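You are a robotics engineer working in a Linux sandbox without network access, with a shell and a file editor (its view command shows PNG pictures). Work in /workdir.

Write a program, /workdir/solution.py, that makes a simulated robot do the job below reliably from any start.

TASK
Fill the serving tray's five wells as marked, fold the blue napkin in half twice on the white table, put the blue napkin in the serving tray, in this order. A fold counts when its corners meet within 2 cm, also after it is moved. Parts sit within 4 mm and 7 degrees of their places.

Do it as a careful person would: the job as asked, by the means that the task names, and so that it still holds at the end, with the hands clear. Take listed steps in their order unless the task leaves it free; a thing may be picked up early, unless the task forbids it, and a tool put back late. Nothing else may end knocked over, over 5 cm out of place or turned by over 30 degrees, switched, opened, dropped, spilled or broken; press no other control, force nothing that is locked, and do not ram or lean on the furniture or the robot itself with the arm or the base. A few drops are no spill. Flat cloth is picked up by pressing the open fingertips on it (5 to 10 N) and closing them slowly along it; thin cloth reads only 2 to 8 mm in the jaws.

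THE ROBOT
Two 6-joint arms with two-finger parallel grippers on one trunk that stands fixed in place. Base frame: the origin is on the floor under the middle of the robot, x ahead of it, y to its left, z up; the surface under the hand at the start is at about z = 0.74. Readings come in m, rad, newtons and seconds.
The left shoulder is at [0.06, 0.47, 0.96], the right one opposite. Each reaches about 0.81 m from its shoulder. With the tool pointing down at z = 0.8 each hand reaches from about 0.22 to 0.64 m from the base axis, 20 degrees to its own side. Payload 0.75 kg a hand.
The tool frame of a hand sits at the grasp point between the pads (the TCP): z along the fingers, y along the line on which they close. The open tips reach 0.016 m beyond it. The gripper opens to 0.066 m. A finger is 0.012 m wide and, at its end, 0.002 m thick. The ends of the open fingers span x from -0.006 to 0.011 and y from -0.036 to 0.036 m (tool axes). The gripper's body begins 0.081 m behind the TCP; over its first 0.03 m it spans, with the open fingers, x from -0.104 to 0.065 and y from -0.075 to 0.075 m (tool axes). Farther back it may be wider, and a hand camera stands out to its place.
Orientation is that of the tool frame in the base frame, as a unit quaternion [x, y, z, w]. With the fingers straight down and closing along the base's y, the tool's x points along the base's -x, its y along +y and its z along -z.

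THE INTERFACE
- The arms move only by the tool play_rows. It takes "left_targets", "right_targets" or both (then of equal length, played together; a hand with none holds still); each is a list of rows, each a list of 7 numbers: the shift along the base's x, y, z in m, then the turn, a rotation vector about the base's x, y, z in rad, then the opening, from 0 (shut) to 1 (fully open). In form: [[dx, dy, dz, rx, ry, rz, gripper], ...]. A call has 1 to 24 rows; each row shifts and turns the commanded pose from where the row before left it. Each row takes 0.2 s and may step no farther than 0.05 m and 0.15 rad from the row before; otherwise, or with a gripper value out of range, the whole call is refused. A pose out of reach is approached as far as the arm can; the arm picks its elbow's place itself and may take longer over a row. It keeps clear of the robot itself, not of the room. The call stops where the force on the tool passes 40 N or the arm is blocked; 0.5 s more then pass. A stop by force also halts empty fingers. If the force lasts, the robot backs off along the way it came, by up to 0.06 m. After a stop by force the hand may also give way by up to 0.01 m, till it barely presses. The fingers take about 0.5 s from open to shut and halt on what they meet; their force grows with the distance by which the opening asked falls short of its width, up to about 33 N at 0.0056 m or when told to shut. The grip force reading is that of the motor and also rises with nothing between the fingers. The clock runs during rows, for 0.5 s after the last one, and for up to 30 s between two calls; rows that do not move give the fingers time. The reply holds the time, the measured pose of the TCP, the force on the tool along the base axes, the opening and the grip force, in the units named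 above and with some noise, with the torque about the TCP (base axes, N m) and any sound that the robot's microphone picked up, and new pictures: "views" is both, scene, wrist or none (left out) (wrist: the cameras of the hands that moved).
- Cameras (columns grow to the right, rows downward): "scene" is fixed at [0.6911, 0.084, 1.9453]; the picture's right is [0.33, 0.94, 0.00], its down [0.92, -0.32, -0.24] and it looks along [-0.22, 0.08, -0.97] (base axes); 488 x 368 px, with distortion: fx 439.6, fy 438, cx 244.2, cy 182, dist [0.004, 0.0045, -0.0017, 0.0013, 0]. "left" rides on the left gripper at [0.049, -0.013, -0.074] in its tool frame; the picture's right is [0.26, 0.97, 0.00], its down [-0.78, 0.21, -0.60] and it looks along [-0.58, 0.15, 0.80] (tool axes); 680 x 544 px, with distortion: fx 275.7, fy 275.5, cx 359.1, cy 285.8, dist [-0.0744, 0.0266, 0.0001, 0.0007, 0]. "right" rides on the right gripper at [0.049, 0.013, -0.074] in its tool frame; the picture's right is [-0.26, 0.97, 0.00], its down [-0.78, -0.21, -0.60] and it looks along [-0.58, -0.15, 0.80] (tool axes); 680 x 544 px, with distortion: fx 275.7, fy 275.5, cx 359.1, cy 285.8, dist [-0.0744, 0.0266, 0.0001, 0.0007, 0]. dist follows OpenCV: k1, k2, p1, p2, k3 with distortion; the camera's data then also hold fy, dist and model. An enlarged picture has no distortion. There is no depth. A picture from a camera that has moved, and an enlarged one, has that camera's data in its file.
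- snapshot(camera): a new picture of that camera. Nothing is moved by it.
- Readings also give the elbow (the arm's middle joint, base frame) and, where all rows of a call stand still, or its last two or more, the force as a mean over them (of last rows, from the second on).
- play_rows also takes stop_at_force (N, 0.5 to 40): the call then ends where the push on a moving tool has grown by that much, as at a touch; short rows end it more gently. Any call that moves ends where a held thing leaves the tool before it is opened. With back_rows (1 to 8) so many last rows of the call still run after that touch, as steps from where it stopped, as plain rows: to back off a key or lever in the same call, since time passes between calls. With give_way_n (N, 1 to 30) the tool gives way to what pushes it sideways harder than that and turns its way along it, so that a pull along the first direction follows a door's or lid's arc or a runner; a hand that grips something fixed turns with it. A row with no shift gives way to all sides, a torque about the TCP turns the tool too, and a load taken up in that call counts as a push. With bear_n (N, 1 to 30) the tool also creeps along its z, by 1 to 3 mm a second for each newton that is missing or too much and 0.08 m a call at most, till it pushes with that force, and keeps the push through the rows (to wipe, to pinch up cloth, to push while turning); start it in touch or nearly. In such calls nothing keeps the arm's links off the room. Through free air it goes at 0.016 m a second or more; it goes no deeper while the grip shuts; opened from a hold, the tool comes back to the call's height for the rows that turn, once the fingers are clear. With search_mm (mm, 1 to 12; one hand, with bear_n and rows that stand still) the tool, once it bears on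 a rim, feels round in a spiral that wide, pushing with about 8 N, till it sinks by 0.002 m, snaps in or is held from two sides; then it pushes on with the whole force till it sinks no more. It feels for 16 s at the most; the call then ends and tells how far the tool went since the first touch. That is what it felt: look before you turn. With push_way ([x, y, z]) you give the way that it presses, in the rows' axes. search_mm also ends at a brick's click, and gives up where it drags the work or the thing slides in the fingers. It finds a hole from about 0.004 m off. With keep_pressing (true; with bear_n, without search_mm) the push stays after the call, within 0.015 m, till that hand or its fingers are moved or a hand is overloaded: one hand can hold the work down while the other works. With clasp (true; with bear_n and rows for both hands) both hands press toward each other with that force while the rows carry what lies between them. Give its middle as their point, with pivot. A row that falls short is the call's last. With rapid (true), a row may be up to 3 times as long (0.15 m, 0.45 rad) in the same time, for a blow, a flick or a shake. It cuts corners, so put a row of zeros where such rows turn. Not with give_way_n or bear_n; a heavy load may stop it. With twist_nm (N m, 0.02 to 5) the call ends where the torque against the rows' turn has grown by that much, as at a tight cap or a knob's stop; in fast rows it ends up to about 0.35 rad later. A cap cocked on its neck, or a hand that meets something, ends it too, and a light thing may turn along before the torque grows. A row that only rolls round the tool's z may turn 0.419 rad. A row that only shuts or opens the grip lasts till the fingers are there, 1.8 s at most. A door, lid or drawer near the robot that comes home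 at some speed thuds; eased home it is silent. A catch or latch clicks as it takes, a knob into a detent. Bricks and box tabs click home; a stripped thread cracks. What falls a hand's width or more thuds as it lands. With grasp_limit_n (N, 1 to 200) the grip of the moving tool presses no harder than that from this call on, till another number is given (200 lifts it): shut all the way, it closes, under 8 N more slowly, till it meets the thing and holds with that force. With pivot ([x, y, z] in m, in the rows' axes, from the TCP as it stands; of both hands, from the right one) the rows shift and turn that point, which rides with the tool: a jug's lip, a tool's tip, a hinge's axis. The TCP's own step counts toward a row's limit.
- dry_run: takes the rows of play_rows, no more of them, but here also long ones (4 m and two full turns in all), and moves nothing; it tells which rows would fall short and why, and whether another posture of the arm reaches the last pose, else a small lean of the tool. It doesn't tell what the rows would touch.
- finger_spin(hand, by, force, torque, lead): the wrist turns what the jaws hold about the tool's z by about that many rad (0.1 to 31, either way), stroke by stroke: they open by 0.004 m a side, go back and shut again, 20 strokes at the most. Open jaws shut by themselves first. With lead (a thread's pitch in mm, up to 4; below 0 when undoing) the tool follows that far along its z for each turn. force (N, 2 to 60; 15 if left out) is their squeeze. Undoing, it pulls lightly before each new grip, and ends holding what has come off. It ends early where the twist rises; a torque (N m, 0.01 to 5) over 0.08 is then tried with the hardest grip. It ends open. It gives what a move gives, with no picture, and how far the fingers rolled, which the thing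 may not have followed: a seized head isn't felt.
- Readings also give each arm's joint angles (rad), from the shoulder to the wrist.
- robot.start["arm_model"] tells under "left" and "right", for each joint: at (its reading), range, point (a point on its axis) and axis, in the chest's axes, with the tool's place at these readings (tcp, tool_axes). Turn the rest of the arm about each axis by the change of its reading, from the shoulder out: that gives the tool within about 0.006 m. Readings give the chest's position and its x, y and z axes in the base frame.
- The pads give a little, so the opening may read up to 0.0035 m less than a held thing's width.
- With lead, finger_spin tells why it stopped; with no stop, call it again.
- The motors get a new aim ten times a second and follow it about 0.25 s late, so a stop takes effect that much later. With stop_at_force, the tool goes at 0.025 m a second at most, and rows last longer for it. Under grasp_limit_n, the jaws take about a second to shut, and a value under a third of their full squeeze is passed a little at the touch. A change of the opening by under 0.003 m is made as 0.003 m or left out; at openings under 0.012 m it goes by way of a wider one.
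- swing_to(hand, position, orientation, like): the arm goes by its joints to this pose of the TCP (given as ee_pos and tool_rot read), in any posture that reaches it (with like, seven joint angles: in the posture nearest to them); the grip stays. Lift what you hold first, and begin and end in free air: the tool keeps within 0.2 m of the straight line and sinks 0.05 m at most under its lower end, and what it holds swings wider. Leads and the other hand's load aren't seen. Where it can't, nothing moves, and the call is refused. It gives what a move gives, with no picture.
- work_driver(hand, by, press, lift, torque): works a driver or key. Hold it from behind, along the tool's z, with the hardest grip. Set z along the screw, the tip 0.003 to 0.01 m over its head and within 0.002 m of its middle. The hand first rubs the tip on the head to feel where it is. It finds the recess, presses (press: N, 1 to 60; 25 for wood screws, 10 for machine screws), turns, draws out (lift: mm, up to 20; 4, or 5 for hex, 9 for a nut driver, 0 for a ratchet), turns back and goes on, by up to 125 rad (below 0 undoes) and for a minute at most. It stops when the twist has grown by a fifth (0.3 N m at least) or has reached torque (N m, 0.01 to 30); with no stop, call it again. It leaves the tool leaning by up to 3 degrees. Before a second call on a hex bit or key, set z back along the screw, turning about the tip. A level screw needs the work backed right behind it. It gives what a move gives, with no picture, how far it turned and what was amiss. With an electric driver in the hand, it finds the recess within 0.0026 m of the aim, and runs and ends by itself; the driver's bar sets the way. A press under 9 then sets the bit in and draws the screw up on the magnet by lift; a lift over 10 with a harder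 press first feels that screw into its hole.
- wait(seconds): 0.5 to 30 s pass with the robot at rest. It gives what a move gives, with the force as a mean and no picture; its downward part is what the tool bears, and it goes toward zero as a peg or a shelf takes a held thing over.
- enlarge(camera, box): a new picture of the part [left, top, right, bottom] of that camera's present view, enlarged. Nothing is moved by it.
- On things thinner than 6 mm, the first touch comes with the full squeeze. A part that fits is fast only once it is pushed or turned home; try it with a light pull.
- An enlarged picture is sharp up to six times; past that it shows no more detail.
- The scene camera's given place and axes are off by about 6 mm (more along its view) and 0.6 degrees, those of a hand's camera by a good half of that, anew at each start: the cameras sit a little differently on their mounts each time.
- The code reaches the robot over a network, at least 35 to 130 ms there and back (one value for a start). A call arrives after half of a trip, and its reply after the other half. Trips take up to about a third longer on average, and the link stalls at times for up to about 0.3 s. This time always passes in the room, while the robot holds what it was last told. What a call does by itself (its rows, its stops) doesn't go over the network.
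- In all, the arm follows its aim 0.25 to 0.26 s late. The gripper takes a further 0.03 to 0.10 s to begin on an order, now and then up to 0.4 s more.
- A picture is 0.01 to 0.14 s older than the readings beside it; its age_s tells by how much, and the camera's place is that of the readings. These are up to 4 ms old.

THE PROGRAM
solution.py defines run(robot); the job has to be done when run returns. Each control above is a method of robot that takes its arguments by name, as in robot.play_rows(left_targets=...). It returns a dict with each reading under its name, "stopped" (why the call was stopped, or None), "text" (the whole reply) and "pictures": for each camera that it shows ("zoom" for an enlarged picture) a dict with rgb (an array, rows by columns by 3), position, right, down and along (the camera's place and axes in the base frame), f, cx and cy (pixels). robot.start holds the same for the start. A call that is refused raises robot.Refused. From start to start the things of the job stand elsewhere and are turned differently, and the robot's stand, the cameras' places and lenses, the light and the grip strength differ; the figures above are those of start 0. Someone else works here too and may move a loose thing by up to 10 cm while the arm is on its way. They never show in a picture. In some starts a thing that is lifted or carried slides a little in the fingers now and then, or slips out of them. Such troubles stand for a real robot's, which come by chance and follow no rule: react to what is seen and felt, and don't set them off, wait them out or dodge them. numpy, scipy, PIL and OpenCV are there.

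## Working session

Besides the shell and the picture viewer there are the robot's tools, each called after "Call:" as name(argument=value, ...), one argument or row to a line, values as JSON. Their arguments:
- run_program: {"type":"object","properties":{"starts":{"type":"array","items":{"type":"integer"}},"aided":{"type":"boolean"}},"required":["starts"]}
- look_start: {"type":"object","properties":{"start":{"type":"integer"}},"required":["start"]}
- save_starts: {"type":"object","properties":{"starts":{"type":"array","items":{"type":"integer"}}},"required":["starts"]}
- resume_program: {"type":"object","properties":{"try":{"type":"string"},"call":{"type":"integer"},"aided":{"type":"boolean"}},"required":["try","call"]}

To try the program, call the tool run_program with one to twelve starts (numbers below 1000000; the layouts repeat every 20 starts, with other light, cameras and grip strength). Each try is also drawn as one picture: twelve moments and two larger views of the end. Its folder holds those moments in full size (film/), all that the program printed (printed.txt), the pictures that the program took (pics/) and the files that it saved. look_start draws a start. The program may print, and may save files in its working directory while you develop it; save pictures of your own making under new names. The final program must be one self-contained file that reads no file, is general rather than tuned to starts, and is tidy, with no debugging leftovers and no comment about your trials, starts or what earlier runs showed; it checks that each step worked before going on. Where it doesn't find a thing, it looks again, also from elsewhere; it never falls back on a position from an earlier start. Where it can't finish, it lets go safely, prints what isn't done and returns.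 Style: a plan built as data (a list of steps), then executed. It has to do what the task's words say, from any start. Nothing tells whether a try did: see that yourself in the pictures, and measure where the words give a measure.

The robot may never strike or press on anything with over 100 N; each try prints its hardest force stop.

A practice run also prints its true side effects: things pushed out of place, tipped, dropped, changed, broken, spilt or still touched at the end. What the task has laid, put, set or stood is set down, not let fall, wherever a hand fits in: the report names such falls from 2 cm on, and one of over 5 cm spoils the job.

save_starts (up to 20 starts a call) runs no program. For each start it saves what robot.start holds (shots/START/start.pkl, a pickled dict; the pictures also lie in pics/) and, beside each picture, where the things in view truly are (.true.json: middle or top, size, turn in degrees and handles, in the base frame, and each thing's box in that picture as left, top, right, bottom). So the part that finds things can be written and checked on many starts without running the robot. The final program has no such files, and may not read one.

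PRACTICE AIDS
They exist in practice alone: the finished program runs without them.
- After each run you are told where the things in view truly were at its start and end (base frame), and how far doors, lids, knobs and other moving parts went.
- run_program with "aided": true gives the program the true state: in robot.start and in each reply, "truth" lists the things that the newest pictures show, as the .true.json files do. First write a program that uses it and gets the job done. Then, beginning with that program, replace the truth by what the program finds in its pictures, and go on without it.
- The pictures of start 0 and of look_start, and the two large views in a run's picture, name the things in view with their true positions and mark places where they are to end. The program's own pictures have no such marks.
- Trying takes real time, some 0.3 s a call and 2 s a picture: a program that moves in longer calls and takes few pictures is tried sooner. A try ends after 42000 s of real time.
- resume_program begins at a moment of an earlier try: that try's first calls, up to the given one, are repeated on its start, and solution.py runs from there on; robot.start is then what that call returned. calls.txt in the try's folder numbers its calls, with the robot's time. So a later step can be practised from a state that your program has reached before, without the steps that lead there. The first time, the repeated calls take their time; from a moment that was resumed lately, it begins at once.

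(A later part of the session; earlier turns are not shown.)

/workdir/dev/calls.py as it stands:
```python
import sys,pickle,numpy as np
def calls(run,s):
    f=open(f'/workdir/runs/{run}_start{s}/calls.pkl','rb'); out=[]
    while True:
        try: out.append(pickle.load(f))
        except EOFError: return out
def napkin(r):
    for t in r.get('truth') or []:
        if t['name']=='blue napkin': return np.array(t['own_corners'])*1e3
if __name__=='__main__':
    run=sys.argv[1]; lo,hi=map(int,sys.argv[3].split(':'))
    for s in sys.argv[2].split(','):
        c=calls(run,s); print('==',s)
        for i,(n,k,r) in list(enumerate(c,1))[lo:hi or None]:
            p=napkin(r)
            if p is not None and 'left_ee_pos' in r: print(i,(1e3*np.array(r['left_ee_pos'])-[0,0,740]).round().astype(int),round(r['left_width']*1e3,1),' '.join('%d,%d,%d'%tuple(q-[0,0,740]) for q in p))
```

View /workdir/dev/t.png

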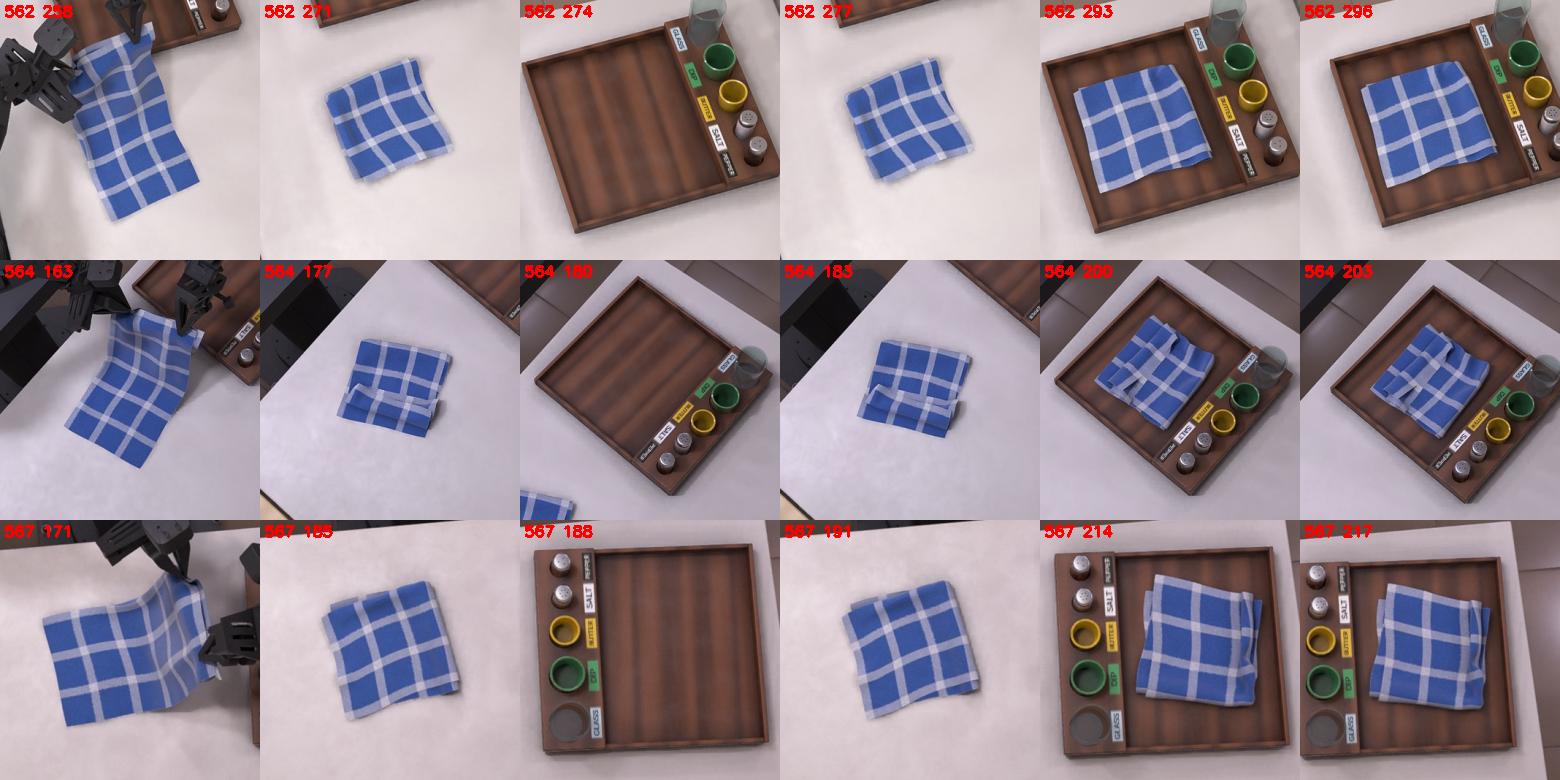

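```bash
cd /workdir && ls runs/120_start564/pics | grep png | tail -40 | tr '\n' ' '; cat dev/mont.py; tail -50 runs/120_start564/calls.txt | cut -c1-200
```

```text
160_left.png 160_right.png 161_left.png 161_right.png 162_scene.png 163_zoom.png 164_left.png 164_right.png 164_scene.png 165_left.png 165_right.png 165_scene.png 166_left.png 166_right.png 166_scene.png 167_right.png 168_right.png 170_left.png 171_left.png 176_scene.png 177_zoom.png 179_scene.png 180_zoom.png 182_scene.png 183_zoom.png 184_left.png 186_left.png 187_left.png 188_left.png 190_left.png 191_left.png 192_left.png 193_left.png 194_left.png 195_left.png 196_left.png 199_scene.png 200_zoom.png 202_scene.png 203_zoom.png import sys,cv2,numpy as np
cols,w=int(sys.argv[1]),int(sys.argv[2]); T=[]
for f in sys.argv[3:]:
    r,n=f.split('/'); im=cv2.imread(f'/workdir/runs/{r.replace("_","_start")}/pics/{n if "_" in n else n+"_zoom"}.png'); im=cv2.resize(im,(w,int(w*im.shape[0]/im.shape[1])),interpolation=cv2.INTER_AREA)
    t=np.zeros((w,w,3),np.uint8); t[:min(w,im.shape[0])]=im[:w]; cv2.putText(t,f,(4,14),0,0.5,(0,0,255),1); T.append(t)
T+=[0*T[0]]*(-len(T)%cols); cv2.imwrite('/workdir/dev/t.png',np.vstack([np.hstack(T[i:i+cols]) for i in range(0,len(T),cols)]))
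123 227.0 s enlarge
124 228.2 s play_rows
125 228.3 s snapshot
126 228.5 s enlarge
127 233.0 s play_rows
128 234.3 s play_rows
129 237.1 s play_rows
130 240.4 s play_rows
131 241.8 s play_rows
132 243.1 s play_rows
133 245.7 s play_rows
134 245.8 s snapshot
135 246.0 s enlarge
136 248.9 s play_rows
137 250.4 s play_rows
138 252.0 s play_rows
139 253.4 s play_rows
140 256.1 s play_rows
141 259.5 s play_rows
142 260.9 s play_rows
143 263.4 s play_rows
144 265.4 s play_rows
145 268.7 s swing_to
146 272.6 s play_rows
147 272.6 s snapshot
148 272.9 s enlarge
149 274.1 s play_rows
150 274.2 s snapshot
151 275.0 s enlarge
152 276.2 s play_rows
153 276.3 s snapshot
154 276.6 s enlarge
155 280.9 s play_rows
156 282.1 s play_rows
157 285.3 s play_rows
158 288.7 s play_rows
159 291.7 s play_rows
160 294.1 s play_rows
161 296.5 s play_rows
162 298.9 s play_rows
163 301.4 s play_rows
164 303.8 s play_rows
165 305.2 s play_rows
166 307.0 s play_rows
167 309.8 s play_rows
168 309.9 s snapshot
169 310.7 s enlarge
170 311.9 s play_rows
171 312.0 s snapshot
172 312.3 s enlarge
```

```bash
cd /workdir && cat src/b_arm.py
```

```text
# ---------------------------------------------------------------- the arms

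FULL_OPENING, THINNEST_HOLD = 0.066, 0.0009
TIP = np.array([0.0035, 0.0, 0.016])
FINGER_OUTLINE = np.array([[0.01593, 0.01748, -0.02], [0.00856, 0.0005, 0.01757],
                           [-0.00134, 0.00007, 0.01647], [-0.02433, 0.00638, -0.048]])
FINGER_LOOK = (1.0, 0.9, 0.9, 0.0)
MOVING_JOINTS = [0, 1, 3, 4, 5, 6]
LONGEST_SPAN = 0.586


class Trouble(Exception):
    """A step did not work out."""


def finger_outlines(width):
    return [(FINGER_OUTLINE + [0, width / 2, 0]) * [1, side, 1] for side in (-1, 1)]


def finger_edges(width):
    edges = Edges()
    for outline in finger_outlines(width):
        for index, count in enumerate((14, 5, 20)):
            ends = outline[index:index + 2]
            edges += Edges.line(*(ends if outline[0, 1] > 0 else ends[::-1]), FINGER_LOOK, count)
    return edges


class Arm:
    """One arm: its kinematics, and what the pictures have shown of how its tool truly lies.

    The error of the readings is put down to offsets of the six joints, of the tool on the wrist, and of the whole arm
    in the scene camera's frame. Each fitted hand picture refines these offsets.
    """

    SPREAD = np.r_[0.012, 0.012, 0.015, 0.03, 0.025, 0.04, [0.001] * 3, 0.004, 0.004, 0.01, 0.015, 0.015, 0.002, 0.012]
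    UNEXPLAINED = np.r_[[0.001] * 3, [0.003] * 3]

    def __init__(self, name, start):
        self.name, self.hand = name, 1 if name == "right" else -1
        model = start["arm_model"][name]
        chest = pose(start["chest position"], np.array(start["chest axes"]).T)
        self.joint_points = apply(chest, np.array(model["point"])[MOVING_JOINTS])
        self.joint_axes = unit(np.array(model["axis"])[MOVING_JOINTS] @ chest[:3, :3].T)
        self.rest_angles = np.array(model["at"])[MOVING_JOINTS]
        self.limits = np.array(model["range"])[MOVING_JOINTS]
        self.rest_tool = chest @ pose(model["tcp"], Rotation.from_matrix(np.array(model["tool_axes"]).T).as_matrix())
        self.shoulder = self.joint_points[1]
        self.wrist = apply(inverse(self.rest_tool), self.joint_points[4])
        self.offsets = np.zeros(len(self.SPREAD))
        self.covariance = np.diag(self.SPREAD ** 2)
        self.extra = np.zeros(6)
        self.read(start)
        self.senses = np.zeros(6)
        self.restart(nudged(self.reading, 0.85 * self.lead(self.angles)))
        self.opening = min(self.width, FULL_OPENING)
        self.mount = inverse(self.reading) @ View(start["pictures"][name]).camera
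        self.mount_share = 0.5

    def read(self, reply):
        name = self.name
        self.reading = pose(reply[name + "_ee_pos"], Rotation.from_quat(reply[name + "_tool_rot"]).as_matrix())
        self.angles = np.array(reply[name + "_joint angles"])[MOVING_JOINTS]
        self.width = reply[name + "_width"]
        self.force = np.array(reply.get(name + "_mean force", reply[name + "_contact_force"]))  #D

    def restart(self, command):
        """Takes note that the robot holds this command and has come to rest."""
        self.command, self.aim, self.trim = command, self.reading, np.zeros(6)

    def correct(self):
        """Takes what the arm has fallen short of its aim as something to make up for in the next short moves."""
        self.trim, self.aim = self.trim + gap(self.reading, self.aim), self.reading

    def lead(self, angles):
        """How far the command has to be ahead of the reading to make up for weight and for the joints' friction."""
        tool, slopes = self.kinematics(angles)
        lever = -slopes[2] - np.cross(slopes[3:].T, tool[:3, :3] @ self.wrist)[:, 2]
        sag = [0, 3.02 * lever[1] - 0.23, 0.98 * lever[2] + 0.21, 0, 0.04 - 2.24 * slopes[2, 4], 0]
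        slack = np.array([0.25, 0.03 + 1.46 * lever[1], 0.47, 0.12, 0.08, 0.32])
        return slopes @ np.radians(0.9 * slack * self.senses - sag)

    def rows(self, plan, plain):
        """The rows of play_rows for a list of readings with their openings, and the command after each of them.

        Plain rows keep the lead as it is. A row that moves the fingers gets a small shift, or it would wait for them.
        """
        rows, commands, aim, angles, opening = [], [self.command], self.aim, self.angles_for(self.aim), self.opening
        for reading, width in plan:
            if plain:
                command = nudged(reading, gap(self.aim, self.command))
            else:
                before, angles = angles, self.angles_for(reading)
                self.senses = np.clip(self.senses + wrap(angles - before) / 0.001, -1, 1)
                self.trim *= np.exp(-np.linalg.norm(gap(aim, reading)[:3]) / 0.1)
                command = nudged(reading, self.lead(angles) + self.trim)
            step = gap(commands[-1], command)
            if len(plan) > 2 and width != opening and np.linalg.norm(step[:2]) < 0.00095:
                step[:2] += unit(reading[:2, 0]) * np.copysign(0.001, step[:2] @ reading[:2, 0])
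            step /= max(1.0, np.linalg.norm(step[:3]) / 0.0495, np.linalg.norm(step[3:]) / 0.148)
            rows.append([*step.tolist(), float(np.clip(width / FULL_OPENING, 0, 1))])
            commands.append(nudged(commands[-1], step))
            aim, opening = reading, width
        return rows, commands[1:]

    def kinematics(self, angles):
        """The tool's pose at these joint angles, and how it moves with each of them."""
        frame, axes, points = np.eye(4), [], []
        for axis, point, change in zip(self.joint_axes, self.joint_points, angles - self.rest_angles):
            axes.append(frame[:3, :3] @ axis)
            points.append(apply(frame, point))
            rotation = cv2.Rodrigues(axis * change)[0]
            frame = frame @ pose(point - rotation @ point, rotation)
        tool = frame @ self.rest_tool
        return tool, np.r_[np.cross(axes, tool[:3, 3] - points).T, np.transpose(axes)]

    def angles_for(self, tool, wrist=None):
        """The joint angles that give this pose, with the elbow up and the wrist bent down (1), up (-1) or as it is."""
        reach = apply(tool, self.wrist) - self.shoulder
        rest_reach = self.joint_points[4] - self.shoulder
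        swing = wrap(heading(reach) - heading(rest_reach)) * self.joint_axes[0, 2]
        angles = np.r_[self.rest_angles[0] + swing, 0.3, 1.6, 0.0, 1.2, 0.0]
        angles[5] = turn_vector(tool[:3, :3] @ self.kinematics(angles)[0][:3, :3].T) @ self.kinematics(angles)[1][3:, 5]
        for _ in range(14):
            reached, slopes = self.kinematics(angles)
            step = np.linalg.solve(slopes.T @ slopes + 1e-5 * np.eye(6), slopes.T @ gap(reached, tool))
            angles = angles + step / max(1.0, 2.5 * abs(step).max())
            if abs(step).max() < 2e-4:
                break
        if angles[4] * (wrist or self.angles[4]) < 0:
            angles[3:] = angles[3:] * [1, -1, 1] + [np.pi, 0, np.pi]
        return np.r_[angles[:3], wrap(angles[3:])]

    def bring(self, angles, joints, point, target):
        """Changes these three of the angles till the point, given in the tool's frame, is at the target."""
        for _ in range(5):
            tool, slopes = self.kinematics(angles)
            moves = slopes[:3, joints] + np.cross(slopes[3:, joints].T, tool[:3, :3] @ point).T
            missing = target - apply(tool, point)
            angles[joints] += np.linalg.solve(moves.T @ moves + 1e-5 * np.eye(3), moves.T @ missing)
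        return self.kinematics(angles)[0]

    def wrist_way(self, angles, wrist_angles, tips):
        """Readings that take the fingertips through these points while the wrist turns evenly to these angles."""
        angles, way = angles.copy(), []
        for tip, wrist in zip(tips, np.linspace(angles[3:], wrist_angles, len(tips) + 1)[1:]):
            angles[3:] = wrist
            way.append(self.bring(angles, [0, 1, 2], TIP, tip))
        return way

    def way_between(self, start, end, step):
        """Poses on the straight way from after start up to end; a wide turn goes round as the wrist allows."""
        way, angles = [start], [self.angles_for(tool) for tool in (start, end)]
        stages = int(abs(angles[1][5] - angles[0][5]) // 1.8) * 2
        for share in np.arange(1, stages) / max(stages, 1):
            turned = self.kinematics(angles[0] + share * (angles[1] - angles[0]))[0]
            way += straight(way[-1], pose(between(start, end, share)[:3, 3], turned), step)
        return way[1:] + straight(way[-1], end, step)

    def route(self, tools, step):
        """Readings that lead through these true poses."""
        way = [self.aim]
        for tool in tools:
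            way += self.way_between(way[-1], self.reading_for(tool), step)
        return way[1:]

    def span(self, tool):
        """How far the arm is stretched; a wrist below the shoulder counts for more, as the shoulder nears its stop."""
        reach = apply(tool, self.wrist) - self.shoulder - self.shift
        return np.linalg.norm(reach) + 0.28 * max(0.0, -reach[2])

    @property
    def shift(self):
        """Where the base's origin lies by the scene camera's reckoning."""
        return self.offsets[12:15]

    def bearing(self, point):
        return heading(point - self.shoulder)

    def reaches(self, tool, spare=0.0):
        if self.span(tool) > LONGEST_SPAN - spare:
            return False
        angles = self.angles_for(self.reading_for(tool))
        return bool((angles > self.limits[:, 0] + 0.12).all() and (angles < self.limits[:, 1] - 0.12).all())

    def leaning(self, tool, axis=None, spare=0.0):
        """This pose, leant about the fingertips (and about the axis, if given) just enough to be in reach."""
        tip = apply(tool, TIP)
        axis = np.cross(UP, level(self.bearing(tip))) if axis is None else axis
        options = [nudged(tool, np.r_[0, 0, 0, axis * angle * way], tip)
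                   for angle in np.arange(0, 1.0, 0.01) for way in (1, -1)]
        fitting = [option for option in options if self.span(option) <= LONGEST_SPAN - spare]
        return fitting[0] if fitting else min(options, key=self.span)

    def effects(self, reading, angles):
        """How each of the offsets shifts and turns the tool."""
        axes = np.kron(np.eye(2), reading[:3, :3])
        about_up = np.r_[np.cross(UP, reading[:3, 3] - [0.5, 0.1, 0]), UP]
        return np.c_[self.kinematics(angles)[1], axes, np.eye(6)[:, :3], about_up]

    @property
    def tool(self):
        """Where the tool truly is."""
        return nudged(self.reading, self.effects(self.reading, self.angles) @ self.offsets + self.extra)

    @property
    def aim_tool(self):
        """Where the tool would truly be, had it reached its aim."""
        return nudged(self.tool, gap(self.reading, self.aim))

    def reading_for(self, tool, wrist=None):
        """The reading at which the tool truly has this pose."""
        error = self.effects(tool, self.angles_for(tool, wrist)) @ self.offsets + self.extra
        return nudged(tool, -error)

    def find_mount(self, view):
        """Finds where the hand camera sits on the tool from the outline of the fingers."""
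        edges = finger_edges(self.width)
        across, along = np.arange(-0.010, 0.0101, 0.0014), np.arange(-0.018, 0.0181, 0.003)
        shifts = grid(across, across, along) @ self.mount[:3, :3].T
        rough = best_camera(view, edges, self.mount, np.zeros(3), np.c_[shifts, 0 * shifts], 4)
        spread = np.r_[[0.006] * 3, [0.005] * 3]
        fit = Fit(view, lambda x: edges, lambda x: nudged(self.mount, x * spread), gap(self.mount, rough) / spread)
        if fit.share > self.mount_share and fit.count > 40:
            self.mount, self.mount_share = nudged(self.mount, fit.x * spread), fit.share

    def view(self, picture):
        """A hand picture with the camera's true pose as far as known, and the fingers marked as hiding the rest."""
        view = View(picture)
        if self.mount_share < 0.75 and self.width > 0.06:
            self.find_mount(view)
        view.camera = self.tool @ self.mount
        for back, tip, far_tip, root in finger_outlines(self.width):
            outline = np.r_[np.linspace(tip + 1.8 * (back - tip), tip, 8),
                            np.linspace(far_tip, far_tip + 1.3 * (root - far_tip), 8)]
            pixels = view.project(outline, self.mount)
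            border = view.size[0] * (tip[1] > 0)
            rest = [[pixels[-1, 0], 2 * view.size[1]], [border, 2 * view.size[1]], [border, pixels[0, 1]]]
            cv2.fillPoly(view.hidden, [np.r_[pixels, rest].astype(np.int32)], 1)
        view.hidden = cv2.dilate(view.hidden, np.ones((5, 5)))
        return view

    def widen_doubt(self, share):
        """Trusts the offsets less, so that the next picture is searched more widely and counts for more."""
        self.covariance = self.covariance + np.diag((share * self.SPREAD) ** 2)

    def take_bearings(self, view, edges_from, loose=0.0):
        """Refines the offsets from known edges in a hand picture; edges_from(eye) gives those seen from there.

        The thing with these edges may have slid by about the distance loose. Returns how it has moved, or None if
        the edges are not found.
        """
        effects = self.effects(self.reading, self.angles)
        root = np.linalg.cholesky(self.covariance)
        expected = effects @ self.offsets
        tool = nudged(self.reading, expected)
        slides = loose * np.eye(6)[:, [0, 1, 5]] * [1, 1, 3]
        steps = np.c_[effects @ root, np.diag(self.UNEXPLAINED), slides]
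        camera, guess = tool @ self.mount, np.zeros(steps.shape[1])
        edges = edges_from(camera[:3, 3])
        doubt = np.linalg.norm(steps, axis=1)
        rough = camera
        if doubt[3:].max() > 0.02 or doubt[:3].max() > 0.006:
            shifts, turns = np.arange(-0.036, 0.0361, 0.006), np.arange(-0.12, 0.121, 0.03)
            rough = best_camera(view, edges, camera, tool[:3, 3], grid(shifts, shifts, [0], [0], [0], turns), 5)
        if doubt[3:].max() > 0.012 or doubt[:3].max() > 0.003:
            shifts, turns = np.array([-0.005, 0, 0.005]), np.arange(-0.03, 0.031, 0.015)
            rough = best_camera(view, edges, rough, tool[:3, 3], grid(shifts, shifts, shifts, turns, turns, turns), 3)
            guess = np.linalg.pinv(steps) @ gap(tool, rough @ inverse(self.mount))
        fit = Fit(view, lambda x: edges, lambda x: nudged(self.reading, expected + steps @ x) @ self.mount, guess)
        note("bearings", self.name, fit.count, round(fit.share, 2), round(np.linalg.norm(fit.x), 1), 1e3 * (steps @ fit.x), 1e3 * fit.x[-3:] * loose)
        if fit.count < 25 or fit.share < (0.3 if np.linalg.norm(fit.x) < 2 else 0.55) or np.linalg.norm(fit.x) > 6:
            return None
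        size = len(self.offsets)
        self.offsets = self.offsets + root @ fit.x[:size]
        self.covariance = root @ fit.covariance[:size, :size] @ root.T
        self.widen_doubt(0.01)
        self.extra = self.UNEXPLAINED * fit.x[size:size + 6]
        view.camera = self.tool @ self.mount
        return nudged(np.eye(4), -slides @ fit.x[-3:], self.tool[:3, 3])


def between(start, end, share):
    return nudged(start, share * gap(start, end))


def straight(start, end, step):
    """Poses from after start up to end, no farther apart than step."""
    way = gap(start, end)
    count = int(max(1, np.ceil(np.linalg.norm(way[:3]) / step), np.ceil(np.linalg.norm(way[3:]) / 0.14)))
    return [nudged(start, way * (index + 1) / count) for index in range(count)]


def raised(tool, height):
    return pose(tool[:3, 3] + UP * height, tool)


def tip_at(point, axes):
    """The tool pose that puts the middle between the fingertips at this point."""
    return pose(point - axes[:3, :3] @ TIP, axes)


class Body:
    """The robot: moves its arms to true poses and takes its pictures."""

    def __init__(self, robot):
        self.robot = robot
        self.arms = {name: Arm(name, robot.start) for name in HANDS}
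        self.left, self.right = self.arms["left"], self.arms["right"]
        self.overview = View(robot.start["pictures"]["scene"])
        self.scene_shift = np.zeros(3)
        self.pictures = {}
        for arm in self.arms.values():
            arm.view(robot.start["pictures"][arm.name])

    def play(self, ways, openings=None, **options):
        """Plays a list of readings for each arm, a row each; returns why the arms stopped early, if they did.

        An arm's opening is one number, reached gradually, or a list with one for each row. Where an arm falls a
        little short of a row, the remaining rows are played all the same.
        """
        count = max(len(way) for way in ways.values())
        plans = {}
        for arm, way in ways.items():
            opening = (openings or {}).get(arm, arm.opening)
            widths = opening if np.ndim(opening) else np.linspace(arm.opening, opening, count + 1)[1:]
            plans[arm] = list(zip(way + way[-1:] * (count - len(way)), widths))
        done = 0
        while done < count:
            last = min(done + 24, count)
            parts = {arm: arm.rows(plan[done:last], "bear_n" in options) for arm, plan in plans.items()}
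            reply = self.robot.play_rows(**{arm.name + "_targets": rows for arm, (rows, _) in parts.items()},
                                         **{key: options[key] for key in options if last == count or key != "views"})
            short = re.search(r"out of reach.*?row (\d+)", reply["text"])
            played = int(short.group(1)) if short else last - done
            done += played
            self.pictures = reply["pictures"]
            for arm in self.arms.values():
                arm.read(reply)
            for arm, plan in plans.items():
                (arm.aim, arm.opening), arm.command = plan[done - 1], parts[arm][1][played - 1]
            trace(self, reply, plans)
            astray = max(np.linalg.norm(gap(arm.reading, arm.aim)[:3]) for arm in plans)
            for arm in plans:
                if reply["stopped"] or "bear_n" in options or f"{arm.name} hand out of" in reply["text"]:
                    arm.restart(arm.reading)
            if reply["stopped"]:
                return reply["stopped"]
            if short and astray > 0.04:
                raise Trouble("a pose is out of the arm's reach")
        return None

    def move(self, goals, openings=None, step=0.04, rest=0, **options):
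        """Moves each arm through its true pose or list of them; the arms start together."""
        ways = {arm: arm.route(goal if isinstance(goal, list) else [goal], step) for arm, goal in goals.items()}
        return self.play({arm: way + way[-1:] * rest for arm, way in ways.items()}, openings, **options)

    def glide(self, arm, tools, step, **options):
        """Moves through true poses near the straight wrist, in more rows where the joints have to turn fast."""
        coarse = [arm.aim] + arm.route(tools, step)
        changes = abs(np.diff([arm.angles_for(tool) for tool in coarse], axis=0)).max(1)
        way = [between(start, end, share) for start, end, change in zip(coarse, coarse[1:], changes)
               for share in np.linspace(0, 1, int(min(5, change // 0.22 + 1)) + 1)[1:]]
        stopped = self.play({arm: way + way[-1:]}, **options)
        arm.correct()
        return stopped

    def swing(self, arm, reading, wrist):
        """Goes by the joints to a reading, with the wrist bent down (1) or up (-1); by stages if that is refused."""
        start, end = arm.angles, arm.angles_for(reading, wrist)
        try:
            if start[4] < -0.6 and V.pop("stages", 0): raise self.robot.Refused("test")  #D
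            self.swing_joints(arm, end)
        except self.robot.Refused:
            for angles in np.linspace(start, end, 4)[1:]:
                self.swing_joints(arm, angles)
        if arm.angles[4] * wrist < 0:
            raise Trouble("the wrist did not turn over")

    def swing_joints(self, arm, angles):
        arm.senses = np.clip(arm.senses + (angles - arm.angles) / 0.001, -1, 1)
        reading = arm.kinematics(angles)[0]
        command = nudged(reading, arm.lead(angles))
        reply = self.robot.swing_to(hand=arm.name, position=command[:3, 3].tolist(),
                                    orientation=Rotation.from_matrix(command[:3, :3]).as_quat().tolist(),
                                    like=np.insert(angles, 2, 0.0).tolist())
        self.pictures = {}
        arm.read(reply)
        arm.aim = reading
        trace(self, reply, [arm])
        arm.restart(arm.reading if reply["stopped"] else command)
        if reply["stopped"]:
            raise Trouble(f"an arm was stopped on its way ({reply['stopped']})")

    def grip(self, openings, rows=1, **options):
        return self.play({arm: [arm.aim] * rows for arm in openings}, openings, **options)

    def travel(self, goals, openings=None, **options):
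        """Moves through free air and notes how far each arm fell short."""
        stopped = self.move(goals, openings, rest=1, **options)
        if stopped:
            raise Trouble(f"an arm was stopped on its way ({stopped})")
        for arm in goals:
            arm.correct()

    def ease(self, arm, point, target, step=0.006, **options):
        """Brings a point of the tool's frame to a target near by, with the shoulder's lift and the wrist alone.

        The tool tilts a little, but no stiff joint has to turn back against its friction.
        """
        angles, start, shift = arm.angles_for(arm.aim), apply(arm.aim, point), target - apply(arm.aim_tool, point)
        shares = np.linspace(0, 1, int(np.linalg.norm(shift) / step) + 2)[1:]
        way = [arm.bring(angles, [1, 3, 4], point, start + share * shift) for share in shares]
        stopped = self.play({arm: way + way[-1:]}, **options)
        arm.correct()
        return stopped

    def hand_view(self, arm):
        """What the hand camera shows now."""
        if arm.name not in self.pictures:
            self.pictures.update(self.robot.snapshot(camera=arm.name)["pictures"])
        return arm.view(self.pictures[arm.name])

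    def scene_view(self, points=None):
        """A new picture from the scene camera, enlarged round the points if there are any."""
        if points is None:
            view = View(self.robot.snapshot(camera="scene")["pictures"]["scene"])
        else:
            pixels = self.overview.project(points)
            low = np.clip(pixels.min(0), 0, self.overview.size - 20)
            high = np.clip(pixels.max(0), low + 20, self.overview.size)
            view = View(self.robot.enlarge(camera="scene", box=[int(v) for v in (*low, *high)])["pictures"]["zoom"])
        view.camera[:3, 3] += self.scene_shift
        return view
```

```bash
cd /workdir && python3 dev/mont.py 4 390 120_564/164_left 120_564/165_left 120_564/166_left 120_564/166_right 120_564/167_right 120_564/168_right 120_564/170_left 120_564/171_left; sed -n 1,200p dev/job.py; cat dev/e37.py; cat dev/replay.py | head -60
```

```text
"""queues jobs: job.py RUN STEP_INDEX 'starts' do 'V json' ['V json' ...]; prints try and call for each"""
import sys, json, glob, os, time
run, step, starts, do = sys.argv[1:5]; os.makedirs('/workdir/dev/jobs', exist_ok=True)
for s in starts.split(','):
    cks = sorted(int(f.split('ck_')[1][:-4]) for f in glob.glob(f'/workdir/runs/{run}_start{s}/ck_*'))
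    call = cks[int(step)]
    for v in sys.argv[5:]:
        job = {"run": run, "call": call, "V": json.loads(v)}
        if do.isdigit(): job["until"] = int(do)
        elif do != '-': job["do"] = do
        json.dump(job, open(f'/workdir/dev/jobs/{s}_{time.time():.4f}.json', 'w')); time.sleep(0.001)
    print(f'{run}_start{s}', call, 'x', len(sys.argv[5:]))
OFFS = {"old": WAY_OFF_CORNER, "up": ((0, 0.03), (0, 0.08)),
        "T": ((0.012, 0.012), (0.03, 0.04), (0.04, 0.08)),
        "R": ((0.01, -0.002), (0.022, -0.002), (0.034, 0.004), (0.044, 0.025), (0.048, 0.07)),
        "L": ((0.008, -0.008), (0.02, -0.013), (0.034, -0.013), (0.044, 0.0), (0.048, 0.07))}
def peek(body, weave, tag):
    if V.get("peek"):
        body.scene_view(np.array([weave.at(x, y) for x in (-0.02, 0.2) for y in (-0.22, 0.0)])); say("PEEK", tag, CALLS[0])
def let_go2(body, outward, plans):
    widths, ways, away = {}, {}, {}
    for arm, (opening, way_off) in plans.items():
        apart = arm.tool[:3, 1] * np.sign(arm.tool[:3, 1] @ outward)
        widths[arm] = np.linspace(0.014, opening, 4)
        tools = [pose(arm.tool[:3, 3] + apart * width / 2, arm.tool) for width in widths[arm]]
        ways[arm] = [arm.reading_for(tool) for tool in tools]
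        away[arm] = [arm.leaning(pose(out * outward + height * UP) @ tools[-1], spare=0.004) for out, height in way_off]
    body.play(ways, widths, views="wrist"); nap("opened"); hands(body)
    body.move(away, step=0.015, views="wrist"); hands(body)
def part_fingers(body, arm, shut, outward, widths):
    apart = shut[:3, 1] * np.sign(shut[:3, 1] @ outward)
    tools = [pose(apart * width / 2) @ shut for width in widths]
    body.play({arm: [arm.reading_for(tool) for tool in tools]}, {arm: widths}, views="wrist")
    return tools[-1]
def feel_tail(body, arm, outward):
    shut = arm.tool
    for _ in range(2):
        part_fingers(body, arm, shut, outward, np.linspace(0.014, 0.046, 4)); nap("first open")
        part_fingers(body, arm, shut, outward, [0.035, 0.024, 0.013, 0.0, 0.0, 0.0]); nap("felt")
        say("FELT", round(1e3 * arm.width, 1), ints(arm.tool[:3, 3] - shut[:3, 3]))
        if arm.width < THINNEST_HOLD:
            return
        shut = pose(-V["check"] / 1e3 * outward) @ shut
        body.travel({arm: shut}, views="wrist"); nap("stepped back"); say("BACK", ints(arm.tool[:3, 3] - shut[:3, 3]))
def fold_again(body, tray, weave):
    """Lifts the strip's left end by both corners, draws the strip along, and lays that end over on the other one."""
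    left, right = body.left, body.right
    see_strip(body, weave)
    held = (weave.at(HALF_SIDE, HALF_SIDE) - apply(left.tool, TIP)) @ weave.frame[:3, :3]; note("held", ints(held))
    anchor, depth = take_closed_corner(body, weave)
    tips = {right: anchor, left: on_table(apply(left.tool, TIP))}
    across = weave.frame[:3, 0]
    origin = flat(tips[left], heading(across))
    holds = {arm: inverse(origin) @ tip_at(tip + (arm is right) * 0.002 * across, arm.tool)
             for arm, tip in tips.items()}
    tilts = {right: turn_vector(turn(X * np.radians(V.get("tilt", 0))) @ turn(Y * np.radians(V.get("back", 0)))),
             left: turn_vector(turn(X * np.radians(V.get("ltilt", 0))) @ turn(-Y * np.radians(V.get("lback", 0))))}

    def carry(frames, step, leads=((0, 0, 0),) * 3, **options):
        """Takes both holds through the frames, the right one ahead and higher by the leads."""
        goals = {arm: [arm.leaning(frame @ pose(np.r_[0, -lead, rise] * (arm is right))
                                   @ nudged(hold, np.r_[0, 0, 0, share * tilts[arm]], apply(hold, TIP)), spare=0.004)
                       for frame, (lead, rise, share) in zip(frames, leads)] for arm, hold in holds.items()}
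        body.travel(goals, step=step, **options)
        hands(body)
        check_hold(holds)

    def laid(back, height):
        corner = flat(weave.at(HALF_SIDE, -HALF_SIDE), heading(weave.frame[:3, 0]))
        return corner @ pose([0.002 - V.get('in', 0) / 1e3 - held[0], OPEN_TAIL + 0.007 + back + V.get("short", 0) / 1e3, height])

    carry([origin @ pose([0, 0, 0.05])], 0.02, views="wrist")
    top = pose([origin[0, 3], 0.14 + left.shift[1], TABLE_Z + 0.19])
    carry([origin @ pose([0, 0.01, 0.11]), top], 0.025, [(0, -0.008, 0)] * 2, views="wrist")
    drawn = see_napkin(body, 0.0035)
    end = drawn.outline[drawn.outline[:, 1] < drawn.outline[:, 1].min() + 0.06]
    guess = flat([end[:, 0].max() - HALF_SIDE - 0.003, end[:, 1].min() + HALF_SIDE + 0.005], 0.0)
    weave.follow(drawn, guess, lambda threads: (threads[:, 0] > 0.05) & (threads[:, 1] < -0.06))
    state("drawn", left, weave.at(HALF_SIDE, -HALF_SIDE), weave.frame); note("yaw", np.degrees(heading(weave.frame[:3, 0])), np.degrees(heading(across)))
    holds[right][:2, 3] += [-0.005 - V["side"], depth - OPEN_TAIL - V["lead"] - apply(inverse(origin), anchor)[1]]
    rlow = V.get("rlow", 0) / 1e3
    ways = (((0.145, 0.156, -0.011, -0.008, 0.2), (0.052, 0.07, 0.0, 0.003, 0.8)),
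            ((0.027, 0.046, -0.002, 0.008, 1),),
            ((0.002, 0.022, -0.004, 0.012 - rlow / 2, 1), (-0.002, 0.014, -0.005, 0.014 - rlow, 1)))
    for places, step in zip(ways, (0.02, 0.012, 0.012)):
        carry([laid(*place[:2]) for place in places], step, [place[2:] for place in places], views="both")
    state("laid", left, weave.at(HALF_SIDE, -HALF_SIDE), weave.frame)
    out, ropen, roff, loff = -weave.frame[:3, 1], V.get("ropen", 44) / 1e3, OFFS[V.get("roff", "up")], OFFS[V.get("off", "old")]
    if V.get("order") == "both":
        let_go2(body, out, {right: (ropen, roff), left: (0.046, loff)}); park(body, [right])
    elif V.get("order") == "left":
        let_go(body, left, out, 0.046, loff); hands(body)
        let_go(body, right, out, ropen, roff); park(body, [right])
    else:
        let_go(body, right, out, ropen, roff)
        park(body, [right]); nap("parked"); peek(body, weave, "parked")
        if V.get("check"): feel_tail(body, left, out)
        let_go(body, left, out, 0.046, loff)
    spread("left off", weave.frame)
    body.move({left: left.leaning(top @ holds[left], spare=0.004)})
    body.swing(left, left.reading_for(pose([0.36, 0.25, 1.0], pointing_down(-1.6)), 1), 1)
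    see_square(body, 0.0)
def fold_trial(body, tray, weave):
    say("STEP fold again (job)", V.get("kind")); fold_again(body, tray, weave); say("STEP lay the")
def trial(robot): drive(robot, lambda s: {})
def stroke(body, at, shift, force, opening=0.03):
    square = see_square(body, 0.0); say("PLAN", CALLS[0]); spread("stroke")
    frame, sides = square.box()
    point = apply(frame, np.r_[np.array(at) - sides / 2, 0])
    hold = astride(body.right, point + UP * 0.002, heading(frame[:3, 1]), opening)
    drag(body, square.edges, {body.right: hold}, frame[:3, :3] @ np.r_[shift, 0], force)
def stroke_trial(body, tray, weave):
    say("STEP fold again (job)", V.get("kind")); fold_again(body, tray, weave)
    stroke(body, (0.04, 0.045), (0, -0.015), V.get("f", 2))
    stroke(body, (0.145, 0.035), (0, -0.012), V.get("f", 2))
    see_square(body, 0.0); spread("stroke")
"""replays a try offline with its own solution.py and writes checkpoints; usage replay.py RUN STARTS"""
import sys, os, json, glob, pickle, types; sys.path.insert(0,'/workdir/dev')
import numpy as np, cv2
from calls import calls
def picture(f):
    j=json.load(open(f[:-4]+'.json')); j={k:np.array(v) if isinstance(v,list) else v for k,v in j.items()}; j['rgb']=cv2.imread(f)[...,::-1].copy(); return j
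class Over(BaseException): pass
class Recorded:
    class Refused(Exception): pass
    def __init__(s,run,n):
        s.d=f'/workdir/runs/{run}_start{n}'; s.c=calls(run,n); s.i=0; s.worst=0
        s.start=pickle.load(open(s.d+'/start.pkl' if os.path.exists(s.d+'/start.pkl') else f'/workdir/shots/{n}/start.pkl','rb'))
        ids=sorted({int(os.path.basename(x).split('_')[0]) for x in glob.glob(s.d+'/pics/*.png')})[1:]
        s.ids=dict(zip([i for i,(a,k,r) in enumerate(s.c,1) if a in('snapshot','enlarge') or k.get('views') not in (None,'none')],ids))
        s.start['pictures']={k:picture(f'{s.d}/pics/000_{k}.png') for k in ('scene','left','right')}
    def __getattr__(s,name):
        def call(**k):
            if s.i>=len(s.c): raise Over
            n,k0,r=s.c[s.i]; s.i+=1
            if n!=name or any(np.shape(k.get(a))!=np.shape(k0[a]) for a in k0): print('DIVERGED at',s.i,n,name); raise Over
            s.worst=max([s.worst]+[abs(np.array(k[a])-k0[a]).max() for a in k if a.endswith('targets')])
            return {**r,'pictures':{os.path.basename(f)[4:-4]:picture(f) for f in glob.glob(f'{s.d}/pics/{s.ids.get(s.i,999):03d}_*.png')}}
        return call
def module(path):
    m=types.ModuleType('S'); exec(compile(open(path).read(),path,'exec'),m.__dict__); return m
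if __name__=='__main__':
    run=sys.argv[1]
    for n in map(int,sys.argv[2].split(',')):
        r=Recorded(run,n); S=module(r.d+'/solution.py'); exec(open('/workdir/dev/ck.py').read(),S.__dict__); S.start_number=lambda:n
        for t in r.c[1][2].get('truth',[]): S.TRUTH.setdefault(t['name'],t)
        def say(*a):
            if a and a[0]=='STEP':
                f=sys._getframe(1).f_locals; plan=S.PLAN
                S.checkpoint(f'{r.d}/ck_{S.CALLS[0]}.pkl',[p.what for p in plan].index(a[1]),f['body'],f['tray'],plan[-1].things[0])
        S.PLAN=S.make_plan(); S.make_plan=lambda:S.PLAN; S.say=say
        try: S.trial(r)
        except (Over,S.Trouble) as e: print(repr(e))
        print(n,'calls',r.i,'of',len(r.c),'worst',r.worst,sorted(int(f.split('ck_')[1][:-4]) for f in glob.glob(r.d+'/ck_*')),flush=True)
```

View /workdir/dev/t.png

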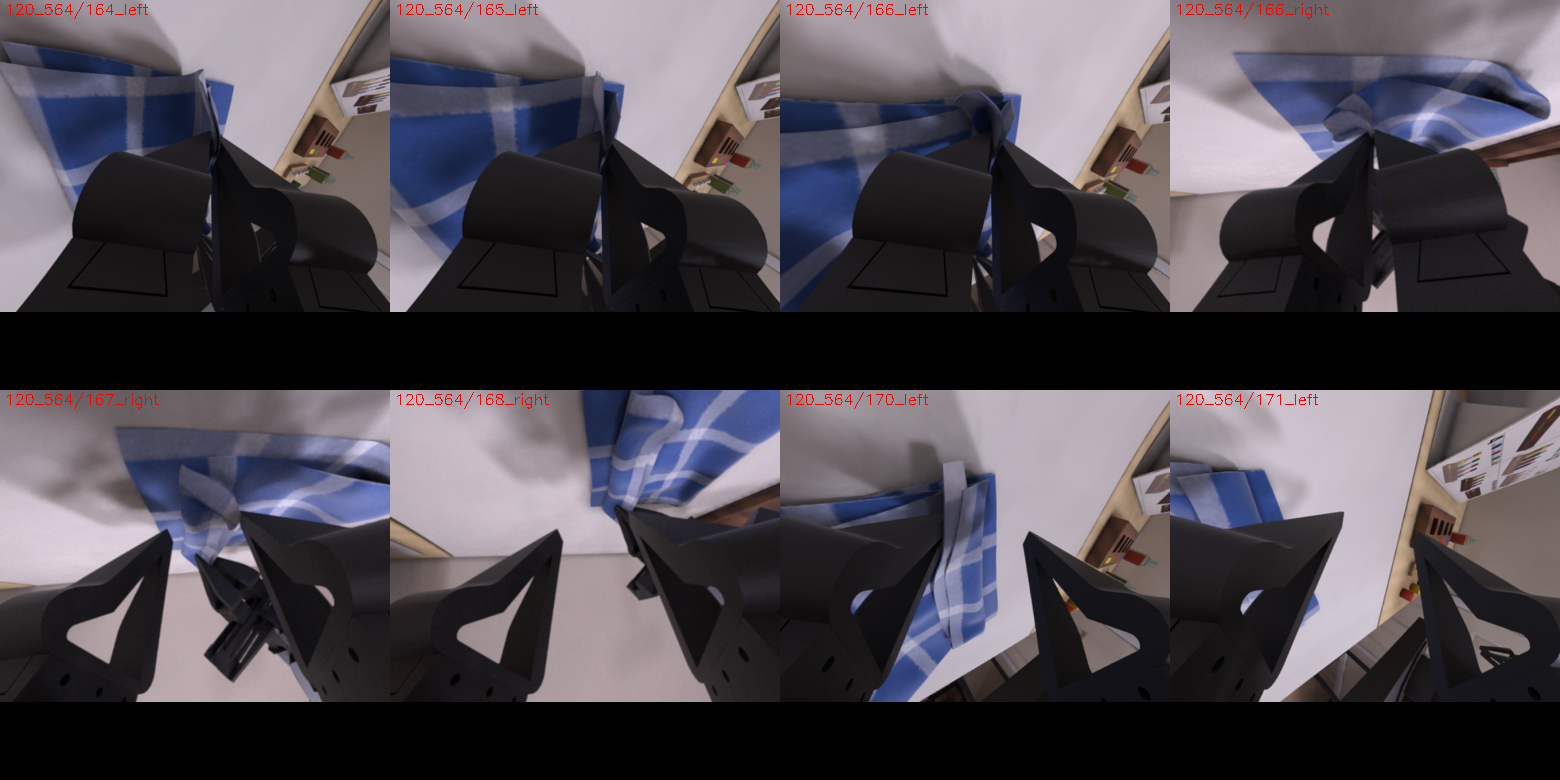

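```bash
cd /workdir && ls runs/120_start564; ls -d runs/11* | sed 's/runs\///' | awk -F_ '{a[$1]=a[$1]" "$2} END{for(k in a) print k, a[k]}' | sed 's/start//g' | sort; grep -h -E "held|AT (shut|seen|drawn|laid)|SPREAD|NAPKIN opened|sides" runs/118_start375/log.txt | cut -c1-220; grep -l "SPREAD stroke" runs/*/log.txt | head -20
```

```text
calls.txt
film
film.png
pics
printed.txt
solution.py
110  301 309 328 345 354 357 358 370 375 528 529 534
111  345
112  345
113  345
114  345
115  345
116  345
117  301 309 328 345 354 357 358 370 375 528 529 534
118  301 309 328 345 354 357 358 370 375 528 529 534
119  548 549 550 551 552 553 554 555 556 557 558 559
[63] t=117.3 (156) | l [505.6 360.  892.8] e[100.5 126.5  31.6] F[ 3. -1.  0.] w0.0 stopped in row 7 (left hand): the held thing left the tool; the commanded pose is now the measured one stopped in row 7 (left hand): the
    NOT SEATED an arm was stopped on its way (stopped in row 7 (left hand): the held thing left the tool; the commanded pose is now the measured one)
SPREAD fold1 368 [[2, 367, 1], [1, 2, 1], [-1, -2, 1], [-11, 362, 2]] at [533, -339] top 0.757 0.51
    sides [-1, 181, 0, 180]
AT shut tip off [-2, 0, 3] corners from goal [[33, 25, 23], [33, -337, 1], [32, -341, 1], [22, 20, 23]] top 0.766 w 2.2
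    held [34, 27, -9]
AT seen tip off [-34, -27, 8] corners from goal [[2, -2, 23], [2, -363, 1], [0, -367, 1], [-9, -7, 23]] top 0.766 w 2.2
AT drawn tip off [-55, 227, 188] corners from goal [[-17, 250, 201], [1, 3, 1], [0, 0, 1], [-28, 244, 204]] top 0.945 w 1.9
AT laid tip off [-31, 35, 12] corners from goal [[0, 56, 36], [1, 3, 1], [0, -1, 1], [-11, 47, 36]] top 0.776 w 1.9
    NAPKIN opened [[561, -25, 775], [567, -78, 741], [566, -82, 741], [551, -35, 776]] 0.776 0.26 d03 d12 d01 d23 d02 d13 14 4 63 60 67 58
    NAPKIN opened [[576, -78, 741], [569, -73, 741], [568, -77, 741], [566, -82, 741]] 0.768 0.27 d03 d12 d01 d23 d02 d13 11 4 9 5 8 9
SPREAD left off 11 [[8, -3, 1], [1, 1, 1], [-1, -1, 1], [-2, -6, 1]] at [573, -88] top 0.768 0.27
SPREAD before carry 11 [[9, -3, 1], [1, 2, 1], [-1, -2, 1], [-2, -7, 1]] at [573, -88] top 0.768 0.27
    NAPKIN opened [[617, 233, 749], [618, 238, 747], [613, 238, 748], [612, 234, 748]] 0.779 0.22 d03 d12 d01 d23 d02 d13 5 5 5 4 6 7
SPREAD END 7 [[2, -5, 9], [3, 0, 7], [-3, 0, 7], [-3, -4, 8]] at [622, 229] top 0.78 0.22
FINAL seated 5 margins [22, 4] [53, 9] sides [186, 179] off [-4, -4] turn -25
runs/116_start345/log.txt
```

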